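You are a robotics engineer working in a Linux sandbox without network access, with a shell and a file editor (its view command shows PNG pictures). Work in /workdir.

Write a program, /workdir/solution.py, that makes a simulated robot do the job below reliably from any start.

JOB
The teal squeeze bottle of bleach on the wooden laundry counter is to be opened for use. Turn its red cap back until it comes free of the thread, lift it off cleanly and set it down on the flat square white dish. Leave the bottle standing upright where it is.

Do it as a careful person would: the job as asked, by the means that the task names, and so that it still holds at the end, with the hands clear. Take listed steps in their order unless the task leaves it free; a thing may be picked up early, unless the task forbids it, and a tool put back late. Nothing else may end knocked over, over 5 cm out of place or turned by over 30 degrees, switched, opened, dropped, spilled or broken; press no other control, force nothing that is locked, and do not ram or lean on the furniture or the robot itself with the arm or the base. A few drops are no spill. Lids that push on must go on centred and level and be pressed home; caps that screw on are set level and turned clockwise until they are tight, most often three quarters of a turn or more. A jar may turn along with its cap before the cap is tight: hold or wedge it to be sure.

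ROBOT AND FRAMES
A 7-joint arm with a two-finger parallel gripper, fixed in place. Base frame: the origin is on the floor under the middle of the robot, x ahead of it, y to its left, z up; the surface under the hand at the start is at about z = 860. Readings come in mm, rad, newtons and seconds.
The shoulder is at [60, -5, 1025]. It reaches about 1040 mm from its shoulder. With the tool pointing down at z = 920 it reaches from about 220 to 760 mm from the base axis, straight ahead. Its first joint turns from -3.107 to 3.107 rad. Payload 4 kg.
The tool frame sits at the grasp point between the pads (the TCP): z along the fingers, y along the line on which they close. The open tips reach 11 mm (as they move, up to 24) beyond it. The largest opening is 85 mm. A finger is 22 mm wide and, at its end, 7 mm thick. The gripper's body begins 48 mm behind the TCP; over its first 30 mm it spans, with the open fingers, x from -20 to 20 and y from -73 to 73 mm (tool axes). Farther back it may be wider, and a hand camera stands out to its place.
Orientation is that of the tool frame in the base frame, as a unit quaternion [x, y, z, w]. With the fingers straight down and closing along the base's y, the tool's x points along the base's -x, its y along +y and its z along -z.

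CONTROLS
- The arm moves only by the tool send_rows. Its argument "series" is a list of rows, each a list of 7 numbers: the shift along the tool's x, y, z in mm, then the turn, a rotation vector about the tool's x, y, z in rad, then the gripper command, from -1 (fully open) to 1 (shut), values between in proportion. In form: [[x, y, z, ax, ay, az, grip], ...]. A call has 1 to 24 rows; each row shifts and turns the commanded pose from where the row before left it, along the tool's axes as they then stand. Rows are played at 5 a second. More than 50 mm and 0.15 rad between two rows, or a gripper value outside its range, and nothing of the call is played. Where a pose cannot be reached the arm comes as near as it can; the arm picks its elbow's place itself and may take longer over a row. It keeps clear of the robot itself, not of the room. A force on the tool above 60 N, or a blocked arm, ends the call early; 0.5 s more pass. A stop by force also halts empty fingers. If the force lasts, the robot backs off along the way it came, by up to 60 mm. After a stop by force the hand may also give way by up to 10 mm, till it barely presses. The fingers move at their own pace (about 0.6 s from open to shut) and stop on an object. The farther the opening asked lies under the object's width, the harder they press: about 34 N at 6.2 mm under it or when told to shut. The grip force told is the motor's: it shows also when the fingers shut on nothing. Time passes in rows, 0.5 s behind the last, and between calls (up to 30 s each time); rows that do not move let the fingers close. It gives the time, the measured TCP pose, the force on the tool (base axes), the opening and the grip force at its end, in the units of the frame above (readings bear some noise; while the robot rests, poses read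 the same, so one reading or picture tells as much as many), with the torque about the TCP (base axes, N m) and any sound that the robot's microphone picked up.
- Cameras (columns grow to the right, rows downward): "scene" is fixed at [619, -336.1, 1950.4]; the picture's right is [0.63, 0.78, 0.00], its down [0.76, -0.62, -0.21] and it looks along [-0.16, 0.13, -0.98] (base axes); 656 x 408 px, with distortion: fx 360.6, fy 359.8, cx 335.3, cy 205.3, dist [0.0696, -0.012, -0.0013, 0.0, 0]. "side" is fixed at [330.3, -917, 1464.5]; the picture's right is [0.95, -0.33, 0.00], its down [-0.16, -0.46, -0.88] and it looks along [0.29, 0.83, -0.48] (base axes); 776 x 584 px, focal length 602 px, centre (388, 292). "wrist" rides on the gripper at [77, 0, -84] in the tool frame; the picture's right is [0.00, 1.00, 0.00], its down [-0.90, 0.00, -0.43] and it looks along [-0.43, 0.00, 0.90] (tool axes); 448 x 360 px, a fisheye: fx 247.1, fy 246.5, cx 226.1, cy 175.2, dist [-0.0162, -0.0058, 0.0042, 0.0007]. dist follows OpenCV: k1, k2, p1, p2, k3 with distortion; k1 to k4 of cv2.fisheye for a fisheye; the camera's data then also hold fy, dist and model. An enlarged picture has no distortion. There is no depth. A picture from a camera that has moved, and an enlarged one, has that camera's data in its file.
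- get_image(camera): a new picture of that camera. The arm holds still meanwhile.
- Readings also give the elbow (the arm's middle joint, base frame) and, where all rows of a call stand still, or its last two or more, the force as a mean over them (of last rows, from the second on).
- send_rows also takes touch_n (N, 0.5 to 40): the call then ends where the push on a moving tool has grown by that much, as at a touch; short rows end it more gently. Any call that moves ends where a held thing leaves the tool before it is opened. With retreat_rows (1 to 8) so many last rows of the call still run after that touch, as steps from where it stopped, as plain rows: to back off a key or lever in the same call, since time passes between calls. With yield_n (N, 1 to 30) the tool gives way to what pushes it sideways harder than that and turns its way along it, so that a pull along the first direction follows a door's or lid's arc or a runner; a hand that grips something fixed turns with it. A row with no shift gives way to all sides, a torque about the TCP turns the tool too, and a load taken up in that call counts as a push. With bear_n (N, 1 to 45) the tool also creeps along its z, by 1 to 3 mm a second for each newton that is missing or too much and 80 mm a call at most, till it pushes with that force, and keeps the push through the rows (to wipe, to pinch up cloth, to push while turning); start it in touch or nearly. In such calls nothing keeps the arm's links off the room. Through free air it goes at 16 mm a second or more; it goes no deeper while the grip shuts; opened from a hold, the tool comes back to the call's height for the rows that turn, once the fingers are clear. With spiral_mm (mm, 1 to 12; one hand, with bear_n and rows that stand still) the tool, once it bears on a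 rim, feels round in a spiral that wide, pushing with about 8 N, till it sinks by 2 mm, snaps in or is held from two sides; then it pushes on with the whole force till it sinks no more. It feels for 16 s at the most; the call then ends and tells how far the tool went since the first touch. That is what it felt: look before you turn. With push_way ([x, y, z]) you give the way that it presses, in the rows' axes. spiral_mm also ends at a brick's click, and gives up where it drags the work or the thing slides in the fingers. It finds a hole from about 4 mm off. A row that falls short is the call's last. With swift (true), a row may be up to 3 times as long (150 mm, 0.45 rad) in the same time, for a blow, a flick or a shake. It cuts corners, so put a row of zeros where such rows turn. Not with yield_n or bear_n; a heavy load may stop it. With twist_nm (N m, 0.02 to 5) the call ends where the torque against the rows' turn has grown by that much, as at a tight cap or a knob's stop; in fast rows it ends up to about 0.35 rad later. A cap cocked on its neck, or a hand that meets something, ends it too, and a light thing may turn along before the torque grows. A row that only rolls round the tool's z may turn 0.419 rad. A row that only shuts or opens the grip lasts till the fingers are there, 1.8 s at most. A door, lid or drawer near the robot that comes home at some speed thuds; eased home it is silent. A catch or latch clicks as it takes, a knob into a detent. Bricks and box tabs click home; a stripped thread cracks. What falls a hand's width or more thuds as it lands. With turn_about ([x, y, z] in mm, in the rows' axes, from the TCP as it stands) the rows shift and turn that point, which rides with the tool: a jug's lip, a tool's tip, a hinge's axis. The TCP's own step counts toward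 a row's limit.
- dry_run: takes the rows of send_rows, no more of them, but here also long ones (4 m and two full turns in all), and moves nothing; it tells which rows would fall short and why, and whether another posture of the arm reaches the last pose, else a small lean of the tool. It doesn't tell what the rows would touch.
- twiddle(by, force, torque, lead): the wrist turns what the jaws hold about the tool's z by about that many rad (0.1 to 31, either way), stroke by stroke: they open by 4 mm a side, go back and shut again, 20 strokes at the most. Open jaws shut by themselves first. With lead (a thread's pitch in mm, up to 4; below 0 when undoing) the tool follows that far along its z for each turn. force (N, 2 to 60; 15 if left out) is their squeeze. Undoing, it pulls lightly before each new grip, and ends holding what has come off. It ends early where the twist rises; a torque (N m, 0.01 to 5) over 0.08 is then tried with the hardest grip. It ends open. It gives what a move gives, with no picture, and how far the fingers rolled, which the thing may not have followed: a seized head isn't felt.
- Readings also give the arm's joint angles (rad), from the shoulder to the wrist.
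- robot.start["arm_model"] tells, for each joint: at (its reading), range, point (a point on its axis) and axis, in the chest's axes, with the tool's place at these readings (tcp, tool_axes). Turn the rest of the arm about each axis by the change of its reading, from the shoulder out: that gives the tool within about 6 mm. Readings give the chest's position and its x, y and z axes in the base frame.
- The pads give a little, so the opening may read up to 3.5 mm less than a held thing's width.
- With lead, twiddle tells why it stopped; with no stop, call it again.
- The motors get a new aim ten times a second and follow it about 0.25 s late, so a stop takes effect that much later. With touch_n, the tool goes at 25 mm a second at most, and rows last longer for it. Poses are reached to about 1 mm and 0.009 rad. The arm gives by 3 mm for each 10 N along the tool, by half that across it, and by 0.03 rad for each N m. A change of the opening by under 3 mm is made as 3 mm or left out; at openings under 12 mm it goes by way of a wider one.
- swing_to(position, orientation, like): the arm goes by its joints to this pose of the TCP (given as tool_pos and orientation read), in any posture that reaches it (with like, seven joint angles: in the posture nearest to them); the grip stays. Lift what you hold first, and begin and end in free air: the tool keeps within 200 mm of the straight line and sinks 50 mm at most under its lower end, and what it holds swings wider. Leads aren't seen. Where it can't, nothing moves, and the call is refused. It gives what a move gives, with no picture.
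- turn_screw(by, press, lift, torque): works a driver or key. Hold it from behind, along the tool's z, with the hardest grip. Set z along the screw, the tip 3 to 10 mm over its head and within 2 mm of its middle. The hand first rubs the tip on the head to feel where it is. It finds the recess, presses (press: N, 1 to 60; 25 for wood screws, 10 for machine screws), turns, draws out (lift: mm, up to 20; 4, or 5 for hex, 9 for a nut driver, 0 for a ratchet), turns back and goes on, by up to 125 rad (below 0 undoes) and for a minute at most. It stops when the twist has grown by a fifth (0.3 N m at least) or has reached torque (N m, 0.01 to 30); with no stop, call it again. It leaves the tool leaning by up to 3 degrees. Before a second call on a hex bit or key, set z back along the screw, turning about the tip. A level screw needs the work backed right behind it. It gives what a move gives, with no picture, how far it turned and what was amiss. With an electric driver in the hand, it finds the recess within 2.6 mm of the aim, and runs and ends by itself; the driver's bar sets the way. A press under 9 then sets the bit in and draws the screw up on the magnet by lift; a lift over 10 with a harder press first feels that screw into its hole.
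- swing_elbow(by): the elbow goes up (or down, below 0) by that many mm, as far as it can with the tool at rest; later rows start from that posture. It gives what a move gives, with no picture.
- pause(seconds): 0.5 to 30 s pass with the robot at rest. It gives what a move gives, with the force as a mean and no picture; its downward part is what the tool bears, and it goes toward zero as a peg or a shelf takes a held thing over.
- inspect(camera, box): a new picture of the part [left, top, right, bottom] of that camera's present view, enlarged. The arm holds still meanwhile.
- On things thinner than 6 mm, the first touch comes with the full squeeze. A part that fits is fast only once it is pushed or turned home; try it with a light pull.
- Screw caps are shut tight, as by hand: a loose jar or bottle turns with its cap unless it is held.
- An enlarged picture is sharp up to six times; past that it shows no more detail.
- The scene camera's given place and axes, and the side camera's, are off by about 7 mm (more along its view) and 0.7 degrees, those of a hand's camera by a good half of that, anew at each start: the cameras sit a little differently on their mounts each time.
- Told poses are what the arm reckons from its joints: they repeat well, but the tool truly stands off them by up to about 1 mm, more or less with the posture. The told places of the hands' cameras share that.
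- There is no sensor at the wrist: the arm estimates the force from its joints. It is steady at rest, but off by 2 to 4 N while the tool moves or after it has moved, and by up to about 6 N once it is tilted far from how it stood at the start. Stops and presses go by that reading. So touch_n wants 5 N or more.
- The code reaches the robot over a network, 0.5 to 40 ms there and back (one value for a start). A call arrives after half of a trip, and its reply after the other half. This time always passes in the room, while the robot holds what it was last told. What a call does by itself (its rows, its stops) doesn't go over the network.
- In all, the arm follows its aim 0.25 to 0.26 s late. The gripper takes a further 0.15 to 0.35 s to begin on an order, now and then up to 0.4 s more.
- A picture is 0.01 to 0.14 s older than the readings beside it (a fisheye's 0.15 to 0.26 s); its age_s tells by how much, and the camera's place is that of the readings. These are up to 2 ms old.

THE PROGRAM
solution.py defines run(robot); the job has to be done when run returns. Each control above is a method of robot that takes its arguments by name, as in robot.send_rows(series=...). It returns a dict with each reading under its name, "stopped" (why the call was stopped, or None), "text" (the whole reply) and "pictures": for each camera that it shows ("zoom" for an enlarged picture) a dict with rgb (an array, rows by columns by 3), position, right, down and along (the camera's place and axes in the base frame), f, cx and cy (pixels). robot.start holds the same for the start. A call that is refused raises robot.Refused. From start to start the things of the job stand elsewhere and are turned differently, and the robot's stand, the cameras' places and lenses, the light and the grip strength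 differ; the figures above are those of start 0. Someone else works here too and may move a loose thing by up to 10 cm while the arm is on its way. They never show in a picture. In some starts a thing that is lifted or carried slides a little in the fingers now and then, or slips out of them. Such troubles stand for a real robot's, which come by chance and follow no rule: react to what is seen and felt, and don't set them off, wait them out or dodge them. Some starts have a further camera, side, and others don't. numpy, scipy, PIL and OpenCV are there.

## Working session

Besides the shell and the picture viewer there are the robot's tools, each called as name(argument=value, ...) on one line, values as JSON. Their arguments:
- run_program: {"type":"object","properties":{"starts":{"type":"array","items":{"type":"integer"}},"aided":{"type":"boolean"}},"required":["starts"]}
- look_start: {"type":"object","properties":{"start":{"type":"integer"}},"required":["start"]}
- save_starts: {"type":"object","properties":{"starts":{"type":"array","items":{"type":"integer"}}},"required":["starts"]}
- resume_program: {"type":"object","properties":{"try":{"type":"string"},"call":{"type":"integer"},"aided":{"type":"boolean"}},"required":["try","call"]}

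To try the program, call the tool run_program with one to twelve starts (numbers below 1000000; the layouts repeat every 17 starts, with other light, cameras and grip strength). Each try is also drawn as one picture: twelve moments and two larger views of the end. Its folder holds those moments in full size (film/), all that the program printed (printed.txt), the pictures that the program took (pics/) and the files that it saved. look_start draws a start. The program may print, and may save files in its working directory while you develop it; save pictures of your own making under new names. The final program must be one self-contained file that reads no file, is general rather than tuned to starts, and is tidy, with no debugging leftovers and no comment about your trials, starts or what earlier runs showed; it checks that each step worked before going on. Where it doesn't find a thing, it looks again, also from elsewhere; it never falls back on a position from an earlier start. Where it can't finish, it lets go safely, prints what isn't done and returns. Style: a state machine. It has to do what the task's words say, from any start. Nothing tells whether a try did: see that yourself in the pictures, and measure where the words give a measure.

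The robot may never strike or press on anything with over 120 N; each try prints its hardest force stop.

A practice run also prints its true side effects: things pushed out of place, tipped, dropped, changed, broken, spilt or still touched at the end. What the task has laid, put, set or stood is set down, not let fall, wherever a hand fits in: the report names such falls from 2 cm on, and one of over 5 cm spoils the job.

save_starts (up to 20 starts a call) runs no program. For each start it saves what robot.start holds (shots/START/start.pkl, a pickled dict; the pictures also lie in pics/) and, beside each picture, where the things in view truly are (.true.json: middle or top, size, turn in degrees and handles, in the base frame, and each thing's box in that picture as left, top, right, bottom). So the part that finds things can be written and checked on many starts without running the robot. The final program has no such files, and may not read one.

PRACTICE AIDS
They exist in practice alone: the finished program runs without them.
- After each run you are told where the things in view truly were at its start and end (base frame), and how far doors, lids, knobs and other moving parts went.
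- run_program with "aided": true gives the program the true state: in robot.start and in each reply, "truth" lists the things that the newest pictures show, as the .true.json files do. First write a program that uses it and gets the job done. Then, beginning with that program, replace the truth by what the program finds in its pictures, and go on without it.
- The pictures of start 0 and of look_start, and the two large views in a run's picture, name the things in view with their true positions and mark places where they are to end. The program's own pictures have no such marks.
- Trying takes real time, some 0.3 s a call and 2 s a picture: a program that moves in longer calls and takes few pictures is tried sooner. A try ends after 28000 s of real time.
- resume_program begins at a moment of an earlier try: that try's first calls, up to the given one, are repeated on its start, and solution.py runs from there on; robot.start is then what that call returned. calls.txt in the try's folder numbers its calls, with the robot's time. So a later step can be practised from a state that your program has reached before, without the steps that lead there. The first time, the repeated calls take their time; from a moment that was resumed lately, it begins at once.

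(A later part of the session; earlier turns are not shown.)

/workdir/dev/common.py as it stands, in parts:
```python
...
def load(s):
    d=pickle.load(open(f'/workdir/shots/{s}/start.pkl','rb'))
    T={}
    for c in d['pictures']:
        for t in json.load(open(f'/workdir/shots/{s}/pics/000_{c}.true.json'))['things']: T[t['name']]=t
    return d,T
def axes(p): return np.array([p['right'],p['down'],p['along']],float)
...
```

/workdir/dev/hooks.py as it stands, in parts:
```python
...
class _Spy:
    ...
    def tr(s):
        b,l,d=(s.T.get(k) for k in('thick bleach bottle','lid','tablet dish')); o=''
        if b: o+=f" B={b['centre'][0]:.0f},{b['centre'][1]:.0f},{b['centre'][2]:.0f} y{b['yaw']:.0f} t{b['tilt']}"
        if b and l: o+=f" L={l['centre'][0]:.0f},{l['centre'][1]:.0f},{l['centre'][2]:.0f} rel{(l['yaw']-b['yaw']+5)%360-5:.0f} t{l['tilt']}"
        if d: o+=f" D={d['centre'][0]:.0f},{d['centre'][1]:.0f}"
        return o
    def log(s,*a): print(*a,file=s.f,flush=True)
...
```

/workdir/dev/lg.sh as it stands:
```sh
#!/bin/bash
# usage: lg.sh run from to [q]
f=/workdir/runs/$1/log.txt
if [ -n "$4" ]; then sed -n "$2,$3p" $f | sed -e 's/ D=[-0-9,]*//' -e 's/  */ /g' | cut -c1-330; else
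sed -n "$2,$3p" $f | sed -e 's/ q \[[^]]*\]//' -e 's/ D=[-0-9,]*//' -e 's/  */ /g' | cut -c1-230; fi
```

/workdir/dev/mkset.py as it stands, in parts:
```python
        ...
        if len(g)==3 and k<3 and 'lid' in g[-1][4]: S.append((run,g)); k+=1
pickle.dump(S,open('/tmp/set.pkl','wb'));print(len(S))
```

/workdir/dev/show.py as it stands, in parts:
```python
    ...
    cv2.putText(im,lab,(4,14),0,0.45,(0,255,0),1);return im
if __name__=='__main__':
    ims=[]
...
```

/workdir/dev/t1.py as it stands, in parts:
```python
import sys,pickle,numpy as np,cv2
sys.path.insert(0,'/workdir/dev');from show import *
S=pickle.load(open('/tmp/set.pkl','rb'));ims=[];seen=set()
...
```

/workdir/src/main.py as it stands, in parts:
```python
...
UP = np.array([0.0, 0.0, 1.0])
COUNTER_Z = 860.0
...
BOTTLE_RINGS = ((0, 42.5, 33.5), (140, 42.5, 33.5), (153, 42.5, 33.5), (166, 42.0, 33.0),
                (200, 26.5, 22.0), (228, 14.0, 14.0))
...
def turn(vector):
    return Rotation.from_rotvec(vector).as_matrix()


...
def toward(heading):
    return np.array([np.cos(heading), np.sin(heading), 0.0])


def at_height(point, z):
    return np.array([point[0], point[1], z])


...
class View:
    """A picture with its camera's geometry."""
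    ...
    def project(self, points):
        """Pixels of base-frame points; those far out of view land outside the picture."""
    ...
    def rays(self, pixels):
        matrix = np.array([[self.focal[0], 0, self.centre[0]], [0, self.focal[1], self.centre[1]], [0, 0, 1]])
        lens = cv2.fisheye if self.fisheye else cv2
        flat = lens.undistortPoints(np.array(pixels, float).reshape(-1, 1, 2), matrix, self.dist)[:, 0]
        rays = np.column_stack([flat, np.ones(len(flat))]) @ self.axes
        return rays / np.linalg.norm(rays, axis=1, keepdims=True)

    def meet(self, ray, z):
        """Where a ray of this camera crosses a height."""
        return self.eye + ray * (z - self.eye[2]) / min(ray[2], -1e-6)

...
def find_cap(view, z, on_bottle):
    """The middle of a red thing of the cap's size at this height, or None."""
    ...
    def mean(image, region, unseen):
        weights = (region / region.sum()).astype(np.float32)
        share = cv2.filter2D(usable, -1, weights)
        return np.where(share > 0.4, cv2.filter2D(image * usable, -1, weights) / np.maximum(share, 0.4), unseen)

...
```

View /tmp/s.png

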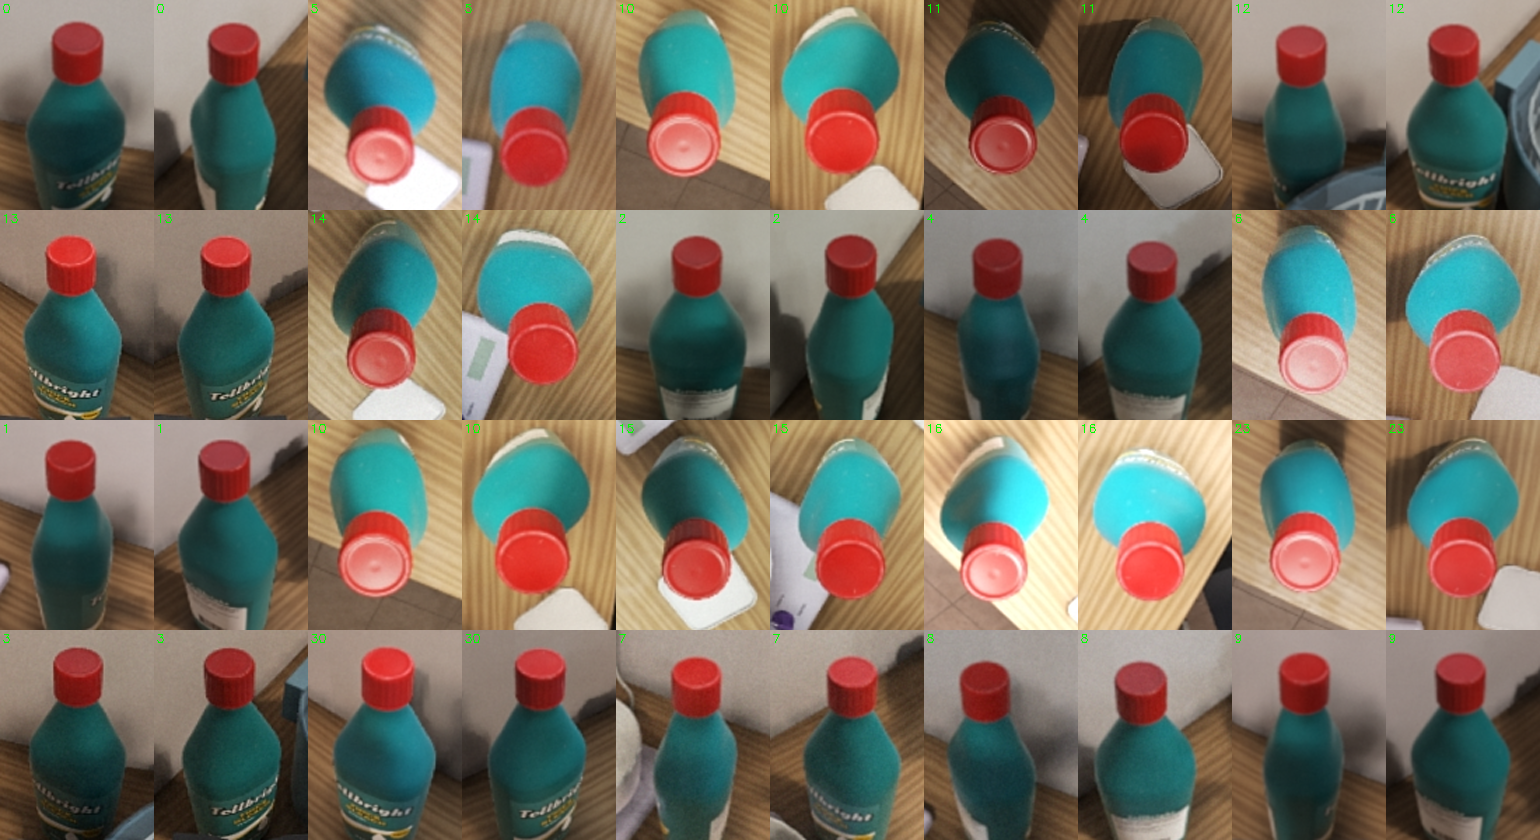

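```bash
cd /workdir && cat > dev/t2.py <<'E'
import sys,pickle,numpy as np,cv2
sys.path.insert(0,'/workdir/dev');from show import *
from main import *
np.set_printoptions(precision=1,suppress=True,linewidth=200)
CIRCLE=np.array([toward(a) for a in np.radians(np.arange(0,360,4))])
def silhouette(view,points):
    px=view.project(points)
    k=cv2.convexHull(px.astype(np.float32),returnPoints=False)[:,0]
    c=np.column_stack([px,points[:,2]])[np.r_[k,k[0]]]
    s=np.r_[0,np.cumsum(np.linalg.norm(np.diff(c[:,:2],axis=0),axis=1))]
    t=np.linspace(0,s[-1],150,endpoint=False)
    e=np.column_stack([np.interp(t,s,x) for x in c.T])
    d=(np.roll(e,-1,0)-np.roll(e,1,0))[:,:2];n=d[:,::-1]*[1,-1];n/=np.linalg.norm(n,axis=1,keepdims=True)
    return e[:,:2],n,e[:,2]
def edges(img,px,n,reach,span=4):
    st=np.arange(-reach,reach+.01,.25)
    pr=cv2.remap(img,(px[:,None]+st[None,:,None]*n[:,None]).astype(np.float32),None,cv2.INTER_CUBIC)
    fall=pr[:,:-2*span]-pr[:,2*span:]
    if fall.ndim==3: fall=np.linalg.norm(fall,axis=2)
    return st[span:-span][fall.argmax(1)]
def robust(A,b,c=0.7):
    w=np.ones(len(b))
    for i in range(10):
        x=np.linalg.lstsq(A*w[:,None],b*w,rcond=None)[0];r=A@x-b;w=1/np.sqrt(1+(r/c)**2)
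    return x,r
def fit_cap(view,mid,feat,R=17.7):
    for it in range(2):
        px,n,_=silhouette(view,mid+np.vstack([CIRCLE*R-14*UP,CIRCLE*R+12.5*UP,CIRCLE*(R-1.5)+14*UP]))
        x,r=robust(np.c_[n,np.ones(len(n))],edges(feat(view.rgb),px,n,(7,4)[it]))
        mid=view.meet(view.rays(view.project(mid)+x[:2])[0],mid[2])
    return mid,x[2],np.median(abs(r))
F={'r-2g+b':lambda c:c@np.float32([1,-2,1]),'r-g':lambda c:c@np.float32([1,-1,0]),'mix':lambda c:c@np.float32([1,-1.5,.5]),'mix2':lambda c:c@np.float32([1,-1.6,.4])}
if __name__=='__main__':
  S=pickle.load(open('/tmp/set.pkl','rb'))
  for name in [None,*F]:
    out=[]
    for run,g in S:
        L=np.array(g[-1][4]['lid']['centre']);V=[View(p[3]) for p in g]
        m=[find_cap(v,L[2],True) for v in V];sc=[0]
        if name: m,sc,_=zip(*[fit_cap(v,x,F[name]) for v,x in zip(V,m)])
        h=np.array([np.arctan2(v.axes[0][1],v.axes[0][0])+np.pi/2 for v in V])
        seen=np.array([complex(*x[:2]) for x in m]);T=np.c_[np.ones(3),np.exp(1j*h)]
        f=np.linalg.lstsq(T,seen,rcond=None)[0];e=(f[0]-complex(*L[:2]))*np.exp(-1j*h[1])
        out.append((V[0].axes[2][2]<-0.8,e.real,e.imag,abs(T@f-seen).max(),np.mean(sc)))
    o=np.array(out)
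    for k in(1,0):
        q=o[o[:,0]==k];print(name,'palm' if k else 'knuck',len(q),'mean',q[:,1:].mean(0).round(2).tolist(),'sd',q[:,1:].std(0).round(2).tolist(),'max',abs(q[:,1:]).max(0))
E
python dev/t2.py
```

```text
None palm 27 mean [-0.38, 0.7, 0.64, 0.0] sd [0.63, 1.75, 0.82, 0.0] max [1.4 5.2 3.  0. ]
None knuck 33 mean [-0.43, 0.41, 0.33, 0.0] sd [0.6, 0.82, 0.19, 0.0] max [2.  2.4 0.9 0. ]
r-2g+b palm 27 mean [-0.14, -0.03, 0.2, 0.18] sd [0.51, 0.79, 0.13, 0.86] max [1.2 1.7 0.6 1.7]
r-2g+b knuck 33 mean [-0.19, 0.42, 0.33, -0.1] sd [0.6, 0.81, 0.18, 0.51] max [1.7 2.1 0.8 1. ]
r-g palm 27 mean [-0.14, -0.03, 0.23, 0.14] sd [0.52, 0.79, 0.15, 0.86] max [1.2 1.5 0.7 1.7]
r-g knuck 33 mean [-0.2, 0.4, 0.33, -0.11] sd [0.59, 0.82, 0.18, 0.51] max [1.7 2.1 0.8 1. ]
mix palm 27 mean [-0.14, -0.03, 0.21, 0.17] sd [0.51, 0.79, 0.13, 0.86] max [1.2 1.6 0.6 1.7]
mix knuck 33 mean [-0.2, 0.41, 0.34, -0.11] sd [0.6, 0.82, 0.18, 0.51] max [1.7 2.2 0.8 1. ]
mix2 palm 27 mean [-0.2, 0.06, 0.26, 0.12] sd [0.51, 0.69, 0.16, 0.79] max [1.3 1.5 0.6 1.6]
mix2 knuck 33 mean [-0.18, 0.42, 0.32, -0.09] sd [0.59, 0.82, 0.18, 0.51] max [1.6 2.2 0.8 0.9]
```

```bash
cd /workdir && cat > dev/t3.py <<'E'
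from t2 import *
import itertools
S=pickle.load(open('/tmp/set.pkl','rb'))
def shape(rings,p): 
    ro=np.sign(CIRCLE)*abs(CIRCLE)**p
    return np.vstack([ro*[a,b,0]+h*UP for h,a,b in rings])
FE={'teal':lambda c:c@np.float32([-1,.5,.5]),'logteal':lambda c:np.log(c+10)@np.float32([-1,.5,.5]),'logrgb':lambda c:np.log(c+10),'rgb':lambda c:c,
 'w':lambda c:np.log(c+10)@np.float32([[-1,.5,.5],[0,.4,.4]]).T,'r/g':lambda c:-(c[...,0]+10)/(c[...,1]+10),'r/g2':lambda c:-((c[...,0]+10)/(c[...,1]+10))**2,
 'w2':lambda c:np.dstack([(c[...,0]+10)/(c[...,1]+10),0.7*np.log(c[...,1]+10)]),'w3':lambda c:np.dstack([(c[...,0]+10)/(c[...,1]+10),0.35*np.log(c[...,1]+10)])}
D=[]
for run,g in S:
    L=np.array(g[-1][4]['lid']['centre']);V=[View(p[3]) for p in g]
    m=[fit_cap(v,find_cap(v,L[2],True),F['r-g'])[0] for v in V]
    D.append((run,V,m,np.radians(g[-1][4]['thick bleach bottle']['yaw']),V[0].axes[2][2]<-0.8))
def misfit(v,m,img,sh,yaw,lo,hi,reach):
    px,n,z=silhouette(v,at_height(m,COUNTER_Z)+sh@turn(yaw*UP).T)
    k=(z>860+lo)&(z<860+hi)
    return n[k],edges(img,px[k],n[k],reach)
def est(V,m,fe,sh,lo=135,hi=200,reach=5,yaws=np.radians(np.arange(0,180,4))):
    I=[FE[fe](v.rgb) for v in V];sc=[]
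    for y in yaws:
        A=[];b=[]
        for i in range(3):
            n,o=misfit(V[i],m[i],I[i],sh,y,lo,hi,reach);A.append(np.c_[n,np.ones(len(n))]);b.append(o)
        x,r=robust(np.vstack(A),np.concatenate(b));sc.append(np.log1p((r/.7)**2).mean())
    return yaws[np.argmin(sc)],min(sc)
if __name__=='__main__':
  from multiprocessing import Pool
  def go(fe):
    sh=shape(BOTTLE_RINGS,.8)
    e=np.array([(np.degrees(est(V,m,fe,sh)[0]-y)+90)%180-90 for run,V,m,y,p in D]);P=np.array([d[4] for d in D])
    return f"{fe} palm {e[P].round().astype(int)}\n   knuck {e[~P].round().astype(int)}"
  cv2.setNumThreads(1)
  for fe in FE: print(go(fe),flush=True)
E
nproc; cd dev; time python t3.py
```

```text
2
teal palm [ 1  0  0  0  1  0  0 -1 -1 -1  0 -2 -3  1 -3  0 -1  2 -1 -1  3  2  1  0  1  0 -2]
   knuck [ 1 -1 -1  4  4  4  2  2 -2 -3 -3 -4  2  1  1  0  0  0 -3 -4 -5  2  1  0  3  1  1  1  2  2 -1 -2 -2]
logteal palm [ 1  0  0  0  1  0  0 -1 -1 -1  0 -2 -3 -3 -3  0 -1  2 -1 -1 -1  2  1  0 -3  0 -2]
   knuck [  5   3   3   8   8   4   2   2   2  -7  -3  -8  -2   1  -3   0   0   4 -11  -4  -1   6   5   4   3   5   1   1   2  -2  -1  -2  -2]
logrgb palm [ 1  0  4  0  1  0  0 -1  3 -1  0 -2 -3 -3 -3  0 -1 -2 -1 -1 -1  2  1  0  1  0 -2]
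   knuck [  5   3   3   4   4   4   2   2   2 -19 -11 -16  -2  -7  -3   8   8   8  -3  -4  -5  10   9   8   3   1   1   1  -2  -6  -1  -6  -2]
rgb palm [ 1  0  0  0  1  0  0 -1  3 -1  0 -2 -3 -3 -3  0 -1 -2 -1 -1  3  2  1  0  1  0 -2]
   knuck [ 1  3  3  0  4  4  2  2  2 -7 -7 -8  6 -3  1  0  4  0 -3 -4 -5  6  5  4  3  1  5  1 -6 -6  3  2  2]
w palm [ 1  0  0  0  1  0  0 -1 -1 -1  0 -2 -3 -3 -3  0 -1 -2 -1 -1 -1  2  1  0 -3 -4 -2]
   knuck [  5   7   3   4   4   4   2   6   2  -7 -15 -12   6  -3  -3   0  -4   0  -3  -4  -5   6   5   8  -1   5   5   1  -2  -2  -1   2  -2]
r/g palm [ 1  0  0  0  1  0  0 -1 -1 -1  0 -2 -3 -3 -3  0 -1  2 -1 -1 -1  2  1  0 -3  0 -2]
   knuck [  5   3   7   8   8   8   2   2   2  -7 -11  -8  -2   1   1   0   4   4  -7   0  -1   6   5   4   3   1   1   1  -2  -2  -1  -2   2]
r/g2 palm [ 1  0  0  0  1  0  0 -1 -1 -1  0 -2 -3 -3 -3  0 -1  2 -1 -1 -1  2  1  0 -3 -4 -2]
   knuck [  1   3   3   8   8   8   2   2   2 -11  -7 -12  -2   1  -3   4   4   4   1   0  -1   2   1   0   3   1   5   1  -2  -2  -1   2   2]
w2 palm [ 1  0  0  0  1  0  0 -1 -1 -1  0 -2 -3 -3 -3  0 -1  2 -1 -1  3  2  1  0  1  0 -2]
   knuck [  1   3   3   4   8   4  -2  -2  -2 -11 -15  -8   2   1  -3   0   4   4  -3  -4  -1   2   5   0   3   1   1   5  -6  -2   3   2   2]
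w3 palm [ 1  0  0  0  1  0  0 -1 -1 -1  0 -2 -3 -3 -3  0 -1  2 -1 -1 -1  2  1  0 -3 -4 -2]
   knuck [  1   3   7   4   8   8  -2   2   2 -11 -11  -8  -2   1  -3   0   4   4  -3   0  -1   2   5   4   3   1   1   1  -6  -2  -1  -2   2]
real	0m24.970s
user	0m24.571s
sys	0m0.608s
```

```bash
cd /workdir/dev && cat > t4.py <<'E'
from t3 import *
from scipy.optimize import minimize
I=[[FE['teal'](v.rgb) for v in d[1]] for d in D]
def rings(x): return ((0,x[0],x[1]),(120,x[0],x[1]),(x[2],x[0],x[1]),(x[3],x[0]-1.5,x[1]-1.2),(200,x[4],x[5]),(228,14,14))
def cost(x):
    sh=shape(rings(x),x[6]/50);t=0
    for d,im in list(zip(D,I))[::2]:
        A=[];b=[]
        for i in range(3):
            n,o=misfit(d[1][i],d[2][i],im[i],sh,d[3],135,200,5);A.append(np.c_[n,np.ones(len(n))]);b.append(o)
        q,r=robust(np.vstack(A),np.concatenate(b));t+=np.log1p((r/.7)**2).mean()+0.02*q[2]**2
    return t/30
x0=np.array([42.5,33.5,155,168,26.5,22,40]);print(cost(x0))
r=minimize(cost,x0,method='Nelder-Mead',options=dict(maxfev=300,initial_simplex=np.vstack([x0,x0+np.diag([1,1,4,3,2,2,4])])));print(r.x,r.fun)
P=np.array([d[4] for d in D])
for sh in (shape(BOTTLE_RINGS,.8),shape(rings(r.x),r.x[6]/50)):
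  for lo,hi in((135,200),(120,210),(145,190)):
    e=np.array([(np.degrees(est(V,m,'teal',sh,lo,hi,yaws=np.radians(np.arange(0,180,2)))[0]-y)+90)%180-90 for run,V,m,y,p in D])
    print(lo,hi,e[P].std().round(1),abs(e[P]).max().round(),e[~P].std().round(1),abs(e[~P]).max().round())
E
time python t4.py
```

```text
0.5281806372856847
[ 42.9  34.  156.3 169.4  29.4  22.4  37.7] 0.38141735602413857
135 200 1.2 3.0 2.2 5.0
120 210 1.1 3.0 2.3 5.0
145 190 1.0 2.0 2.1 5.0
135 200 1.0 2.0 1.8 5.0
120 210 1.0 2.0 1.7 4.0
145 190 1.0 2.0 1.7 4.0
real	0m39.732s
user	0m39.517s
sys	0m0.384s
```

```bash
cd /workdir && n=$(grep -n '== unscrew' runs/030_start1/log.txt | head -1 | cut -d: -f1); m=$(grep -n -- '-> unscrew' runs/030_start1/log.txt | head -1 | cut -d: -f1); dev/lg.sh 030_start1 $((m-12)) $m q; for r in 030_start3 029_start4 030_start30; do n=$(grep -n '== loosen' runs/$r/log.txt | head -1 | cut -d: -f1); dev/lg.sh $r $((n-1)) $((n-1));  dev/lg.sh $r $((n+6)) $((n+12)); done
```

```text
47 send_ 4 t=96.1 [ 640.2 438.3 1144.3] F [2.6 5.1 3.5] w=24.4/0.1 q [-0.3 0.9 -1.2 1.7 0.6 -0.2 0.2] B=626,413,991 y60 t0 L=626,413,1114 rel174 t0 
48 send_ 8 t=98.6 [ 655.3 417.8 1145. ] F [1. 3.7 3. ] w=24.4/0.0 q [ 0.8 0.5 -0.2 1.7 -1.1 -0.9 0.8] B=626,413,991 y60 t0 L=626,413,1114 rel174 t0 
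49 send_ 6 t=100.3 [ 655.4 417.5 1138.7] F [ 3.3 3.2 22.6] w=24.4/0.1 q [ 0.8 0.6 -0.2 1.7 -1. -0.9 0.8] B=626,413,991 y60 t0 L=626,413,1114 rel174 t0 
50 send_ 9 t=103.3 [ 642. 438. 1139.5] F [ 2.2 2.1 22.2] w=21.5/4.6 q [-0.3 0.9 -1.2 1.7 0.6 -0.2 0.3] B=626,413,991 y60 t0 L=626,413,1115 rel223 t0 
51 send_ 4 t=104.6 [ 640.7 438.3 1144.6] F [2. 1.9 2.8] w=24.8/0.0 q [-0.3 0.9 -1.2 1.7 0.6 -0.2 0.3] B=626,413,991 y60 t0 L=626,413,1115 rel222 t0 
52 send_ 8 t=107.2 [ 656.2 417.8 1145.5] F [-0.1 3.6 3.4] w=24.8/0.0 q [ 0.7 0.6 -0.2 1.7 -1.1 -0.9 0.8] B=626,413,991 y60 t0 L=626,413,1115 rel222 t0 
53 send_ 6 t=108.9 [ 655.3 418.8 1139.3] F [ 1.2 5.3 23.1] w=24.4/0.1 q [ 0.7 0.6 -0.2 1.7 -1. -0.9 0.8] B=626,413,991 y60 t0 L=626,413,1115 rel221 t0 
54 send_ 9 t=111.8 [ 641.5 437.9 1140.1] F [ 4.1 2.8 22.6] w=21.5/3.8 q [-0.3 0.9 -1.2 1.7 0.6 -0.2 0.3] B=626,413,991 y60 t0 L=626,413,1115 rel271 t0 
55 send_ 4 t=112.9 [ 640.2 439.7 1143. ] F [2.1 2.3 2.3] w=23.7/0.2 q [-0.3 0.9 -1.2 1.7 0.6 -0.2 0.3] B=626,413,991 y60 t0 L=626,413,1115 rel276 t0 stopped in row 4: the held thing left the tool; the commanded pose is now the measured one
56 send_ 3 t=114.1 [ 640.2 439.6 1145.2] F [1.8 2.6 2.1] w=23.7/0.1 q [-0.3 0.9 -1.2 1.7 0.6 -0.2 0.3] B=626,413,991 y60 t0 L=626,413,1115 rel276 t0 
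57 send_ 5 t=115.8 [ 649.6 430.6 1145.5] F [0.3 4.5 3.6] w=23.7/0.1 q [ 0.4 0.5 -0.4 1.8 -0.1 -0.6 0.3] B=626,413,991 y60 t0 L=626,413,1115 rel276 t0 
58 send_ 15 t=119.3 [ 540.3 350.5 1189.7] F [1.8 2.6 5.8] w=23.7/0.1 q [ 0.2 0.1 -0.4 2.1 -0.1 -0.6 0.1] B=626,413,991 y60 t0 L=626,413,1115 rel276 t0 
 -> unscrew top [ 625.7 412.3 1129.6] yaw 75 err (6.8+5j) dish None idle 4.6 B=626,413,991 y60 t0 L=626,413,1115 rel276 t0
 -> measure_bottle top [ 841.1 290.4 1126. ] yaw 117 err (10.1-0.1j) dish None idle 0.0 B=841,290,991 y-69 t0 L=841,290,1112 rel0 t0
15 send_ 3 t=31.0 [ 869. 301. 1142.3] F [-1.7 0. 2.8] w=23.9/0.0 B=841,290,991 y-69 t0 L=841,290,1112 rel0 t0 
16 send_ 5 t=33.3 [ 870.8 288.8 1142.3] F [-0.7 1.9 3.2] w=23.9/0.1 B=841,290,991 y-69 t0 L=841,290,1112 rel0 t0 
17 send_ 6 t=35.0 [ 871.1 287.5 1137.1] F [ 0.3 1.6 23.3] w=23.9/0.0 B=841,290,991 y-69 t0 L=841,290,1112 rel0 t0 
18 send_ 24 t=40.4 [ 869.9 300.5 1137.5] F [ 1. 1.7 21.6] w=23.9/0.2 B=842,290,992 y-57 t0 L=842,290,1113 rel14 t0 
19 send_ 24 t=45.8 [ 861.6 311.4 1137.9] F [ 1.6 0. 20.6] w=23.9/0.1 B=841,290,992 y-56 t0 L=840,290,1113 rel38 t0 
20 send_ 4 t=47.1 [ 862.1 311.9 1142. ] F [-1.1 -0.8 0.6] w=23.9/0.0 B=842,291,991 y-56 t0 L=842,291,1113 rel38 t0 
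21 send_ 5 t=50.3 [ 869.8 299.8 1141. ] F [-1.2 0.9 2.5] w=23.9/0.0 B=842,291,991 y-56 t0 L=842,291,1113 rel38 t0 
 -> measure_bottle top [ 731.1 343.1 1126. ] yaw 75 err (-3.3+1.4j) dish None idle 0.0 B=732,341,991 y74 t0 L=732,341,1112 rel0 t0
20 send_ 3 t=39.0 [ 758. 356.3 1141.6] F [1. 2. 0.3] w=24.3/0.0 B=732,341,991 y74 t0 L=732,341,1112 rel0 t0 
21 send_ 5 t=41.0 [ 761.1 344.1 1141.3] F [ 2.7 3.8 -0.8] w=24.3/0.1 B=732,341,991 y74 t0 L=732,341,1112 rel0 t0 
22 send_ 6 t=42.7 [ 761.2 343.6 1136.7] F [ 3.1 2.7 22.3] w=24.3/0.2 B=732,341,991 y74 t0 L=732,341,1112 rel0 t0 
23 send_ 24 t=48.0 [ 758.5 357. 1136.9] F [ 4.5 4.3 21.6] w=24.3/0.6 B=733,343,991 y83 t0 L=733,343,1113 rel17 t0 
24 send_ 24 t=53.4 [ 750. 366.9 1137.2] F [ 3.5 2.5 24.5] w=24.3/0.4 B=733,342,992 y83 t0 L=733,342,1113 rel43 t0 
25 send_ 4 t=54.7 [ 749.6 366.8 1141.7] F [1. 2.7 1.5] w=24.3/0.1 B=733,342,991 y83 t0 L=733,342,1113 rel43 t0 
26 send_ 5 t=56.5 [ 757.8 356.9 1140.9] F [1.3 3.5 0.5] w=24.3/0.0 B=733,342,991 y83 t0 L=733,342,1113 rel43 t0 
 -> measure_bottle top [ 569.5 -445.1 1126. ] yaw 63 err (8.8+0.8j) dish None idle 0.0 B=570,-445,991 y-126 t0 L=570,-445,1112 rel0 t0
14 send_ 11 t=26.8 [ 592.4 -463.7 1136.6] F [ 5.5 -0.3 1.8] w=24.4/0.0 B=570,-445,991 y-126 t0 L=570,-445,1112 rel0 t0 stopped in row 8: the force on the tool changed by as much as was asked; the commanded pose now lies on the row
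15 send_ 3 t=27.9 [ 592. -465. 1141.6] F [ 5.5 -0.8 1. ] w=24.4/0.1 B=570,-445,991 y-126 t0 L=570,-445,1112 rel0 t0 
16 send_ 5 t=29.6 [ 580.5 -473.6 1142.2] F [ 5.4 -2.2 0.2] w=24.4/0.1 B=570,-445,991 y-126 t0 L=570,-445,1112 rel0 t0 
17 send_ 5 t=31.1 [ 581.7 -472.6 1136.9] F [ 7.4 -2. 20.6] w=24.4/0.1 B=570,-445,992 y-126 t0 L=570,-445,1112 rel0 t0 
18 send_ 24 t=36.6 [ 593.3 -463.5 1137. ] F [ 4.4 1.2 23. ] w=24.4/0.1 B=570,-443,992 y-121 t0 L=570,-443,1113 rel21 t0 
19 send_ 24 t=41.9 [ 599.6 -451.4 1137.2] F [ 4.5 0.3 22. ] w=24.4/0.0 B=570,-443,991 y-121 t0 L=570,-443,1113 rel46 t0 
20 send_ 4 t=43.2 [ 598.7 -453.3 1142.7] F [ 3.2 -0.2 0.4] w=24.4/0.1 B=570,-443,991 y-121 t0 L=570,-443,1113 rel46 t0 
```

```bash
cd /workdir && cat > dev/slide.py <<'E'
import glob,re,sys,numpy as np
for f in sorted(sum([glob.glob(f'/workdir/runs/{a}*/log.txt') for a in sys.argv[1:]],[])):
    on=False;d=[];lift=None;prev=None;fz=[]
    for l in open(f):
        if l.startswith('== lift_cap'): on=True;lift=1
        m=re.match(r'(\d+) send_ \d+ t=\S+ \[([^\]]*)\] F \[([^\]]*)\] w=([\d.]+)/([\d.]+).* L=(\S+) rel\S+ t(\S+)',l)
        if not m: continue
        fz.append(float(m[3].split()[2]))
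        if lift==1: lift=f'lift dF={fz[-1]-fz[-4]:.1f}'
        if on and float(m[4])<45: d.append(f"{np.linalg.norm(np.array(m[2].split(),float)-np.array(m[6].split(','),float)):.0f}/{m[7]}");g=m[4]+'/'+m[5]
    if d: print(f.split('/')[-2],lift,g,' '.join(d[:8]))
E
python dev/slide.py 028 029 030
```

```text
028_start0 lift dF=0.7 34.9/33.2 14/0 14/0 14/40 13/40 14/1 14/0 14/0
028_start5 lift dF=-2.1 35.7/30.2 13/0 13/0 12/0 13/0 13/0 13/0
029_start10 lift dF=1.1 35.3/28.1 12/0 13/0 13/0 12/0 13/0 12/0 12/0 12/0
029_start11 lift dF=-1.0 34.8/33.0 11/0 11/0 11/0 12/0 6/0 6/0
029_start12 lift dF=-1.1 35.3/33.6 13/0 13/0 13/35 13/1 13/0 14/0 13/0 13/0
029_start14 lift dF=0.4 35.3/28.7 13/0 13/0 13/0 13/0 13/0 13/0
029_start2 lift dF=-0.7 34.7/29.4 14/0 14/0 14/50 14/0 14/0 14/0
029_start4 lift dF=-0.5 35.0/42.2 13/0 14/0 13/40 13/0 13/0 13/0 13/0
030_start1 lift dF=0.4 35.1/38.0 15/0 14/0 15/29 14/0 14/0 15/0
030_start10 lift dF=-0.6 34.7/28.1 13/0 12/0 10/1 10/0 10/1 8/0 7/0
030_start15 lift dF=-1.0 34.8/30.4 13/0 13/0 13/0 13/0 13/0 13/0 13/0 13/0
030_start16 lift dF=-0.2 35.3/31.4 12/0 13/0 12/1 13/1 12/0 12/0 13/0
030_start23 lift dF=0.2 35.2/39.2 13/1 13/1 13/1 13/1 13/1 12/0 13/0
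030_start3 lift dF=1.0 35.3/29.7 15/0 14/0 14/50 14/50 14/0 14/0 14/0
030_start30 lift dF=0.8 35.1/27.9 13/0 13/0 13/25 14/0 14/0 14/0
030_start7 lift dF=0.8 35.3/37.8 13/0 13/0 13/20 13/20 13/0 13/0 13/0
030_start8 lift dF=-1.5 35.2/37.5 14/0 13/0 14/35 14/35 13/0 14/0 14/0
030_start9 lift dF=0.6 35.6/30.4 13/0 13/0 12/37 13/37 12/37 13/2 12/2 12/2
```

View /workdir/runs/029_start2/film.png

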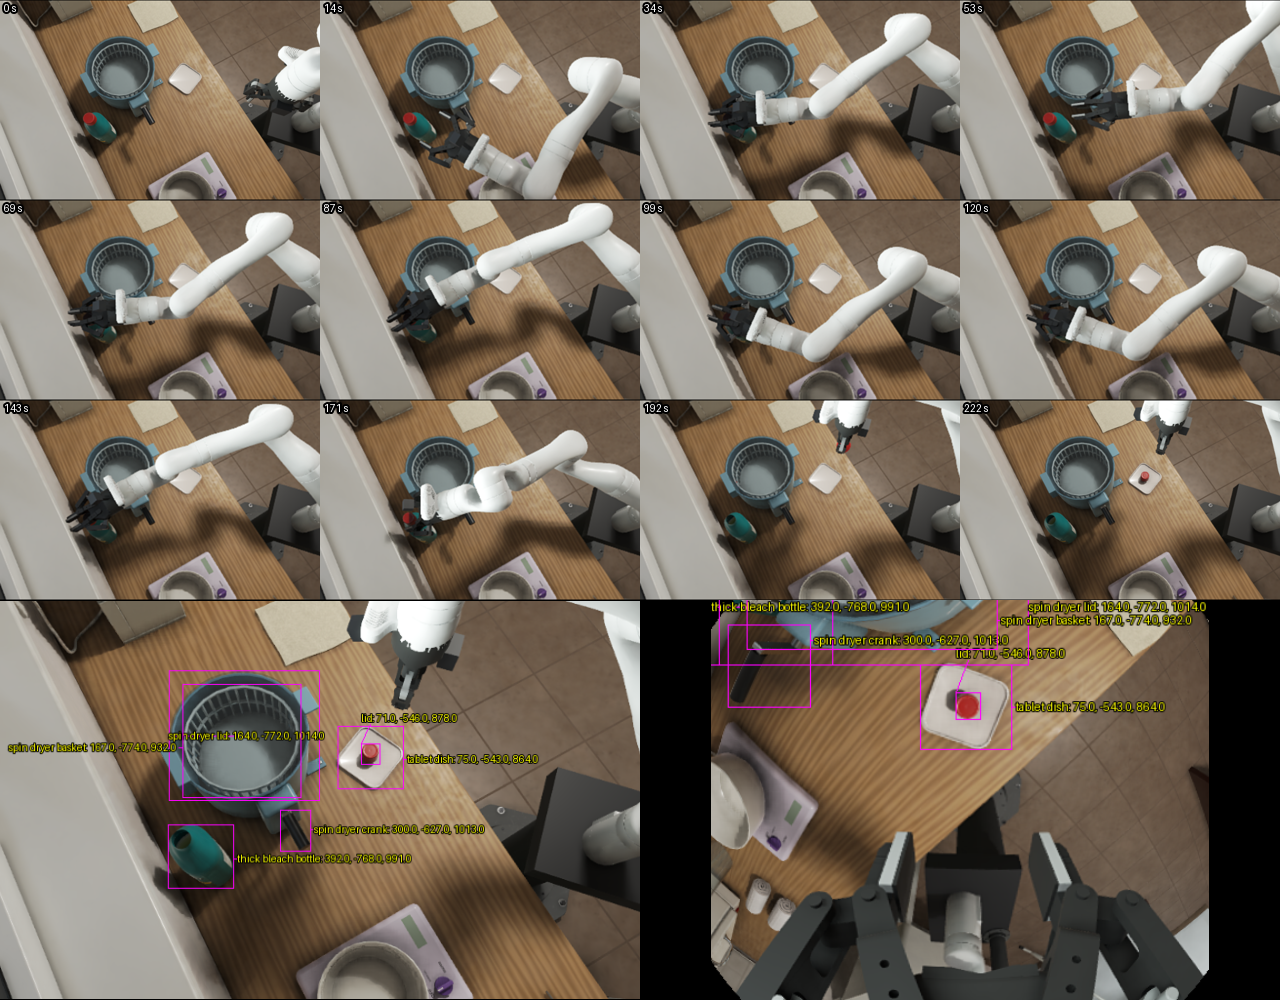

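```bash
cd /workdir && for r in 029_start11 030_start10; do n=$(grep -n '== lift_cap' runs/$r/log.txt | head -1 | cut -d: -f1); dev/lg.sh $r $((n-2)) $((n+20)) | grep -E 'send|==' | sed -e 's/B=[^L]*//' | cut -c1-150; done
```

```text
64 send_ 3 t=135.2 [ 428.2 303.5 1127.1] F [-4.2 0.1 2.1] w=35.5/32.9 L=428,304,1116 rel156 t0 
== lift_cap
65 send_ 8 t=137.3 [ 428.1 303.4 1139.4] F [-1.6 0. 3. ] w=35.5/32.6 L=428,304,1128 rel156 t0 
66 send_ 7 t=139.3 [ 427.9 303.2 1172.3] F [-1.1 1.5 2. ] w=35.5/32.6 L=428,304,1161 rel156 t0 
== find_dish
== aim_at_dish
68 send_ 12 t=145.5 [ 243.3 299. 1185.9] F [-0.7 0.2 1.5] w=35.1/33.6 L=243,300,1175 rel170 t0 
== set_down
70 send_ 16 t=149.8 [ 271.4 331.4 1185.8] F [-2.4 -0.5 1.5] w=35.1/32.9 L=271,332,1174 rel261 t0 
71 send_ 16 t=161.7 [271.7 331.6 911.5] F [-1.5 1.4 0.5] w=34.8/32.6 L=271,332,906 rel258 t0 
72 send_ 24 t=166.0 [272.3 331.1 887.3] F [-1.1 0.2 1.7] w=34.8/33.0 L=272,331,881 rel258 t0 stopped in row 19: the force on the tool changed by as mu
73 send_ 3 t=167.7 [272.3 331.1 887.3] F [-1.3 0. 1.3] w=55.7/0.1 L=272,333,878 rel258 t0 
74 send_ 6 t=169.5 [272. 331.6 932.1] F [-2.3 -1.5 1.2] w=55.7/0.0 L=272,333,878 rel258 t0 
75 send_ 15 t=173.0 [ 272. 331.2 1185.5] F [-1.3 0.2 0.8] w=55.7/0.1 L=272,333,878 rel258 t0 
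== verify
76 send_ 16 t=176.8 [ 254.9 305.5 1185.4] F [-2. 0.6 1. ] w=55.7/0.0 L=272,333,878 rel258 t0 
63 send_ 3 t=133.4 [ 317.8 381.8 1128.2] F [ 0.1 -0.6 -0.3] w=35.3/28.4 L=318,383,1116 rel163 t0 
== lift_cap
64 send_ 8 t=135.6 [ 318.3 381.9 1139.7] F [-0.1 0.7 -1.3] w=35.3/29.0 L=318,383,1127 rel163 t0 
65 send_ 7 t=137.5 [ 317.9 381.7 1172.2] F [-0.4 1.1 -1.7] w=35.3/28.6 L=318,383,1160 rel163 t0 
== find_dish
== aim_at_dish
67 send_ 15 t=146.5 [ 77.8 311.1 1187.6] F [-0.2 2.3 -1. ] w=34.7/29.0 L=77,312,1178 rel193 t1 
68 send_ 3 t=147.6 [ 77.8 311.7 1186.2] F [-0.3 1.5 -0.8] w=34.7/28.5 L=77,312,1176 rel193 t0 
== set_down
70 send_ 16 t=152.0 [ 73.5 351. 1186.2] F [-0.6 0.6 -0.7] w=34.7/28.8 L=73,351,1176 rel103 t1 
71 send_ 16 t=163.8 [ 73.9 350.7 911.8] F [-0.1 1.5 0.5] w=34.7/28.9 L=74,350,904 rel102 t0 
72 send_ 24 t=168.3 [ 74.3 351.7 887.4] F [ 0.1 1.3 -0.5] w=34.7/28.1 L=74,351,880 rel102 t0 stopped in row 20: the force on the tool changed by as mu
73 send_ 3 t=169.9 [ 74.3 351.9 887.4] F [-0.3 1.3 -0.4] w=56.0/0.2 L=73,353,878 rel101 t0 
74 send_ 6 t=171.6 [ 74.1 350.4 932.2] F [-0.8 0.6 -0.7] w=56.0/0.2 L=73,353,878 rel101 t0 
75 send_ 15 t=175.1 [ 73.2 350.8 1185.6] F [-0.4 1. -1.4] w=56.0/0.1 L=73,353,878 rel101 t0 
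== verify
```

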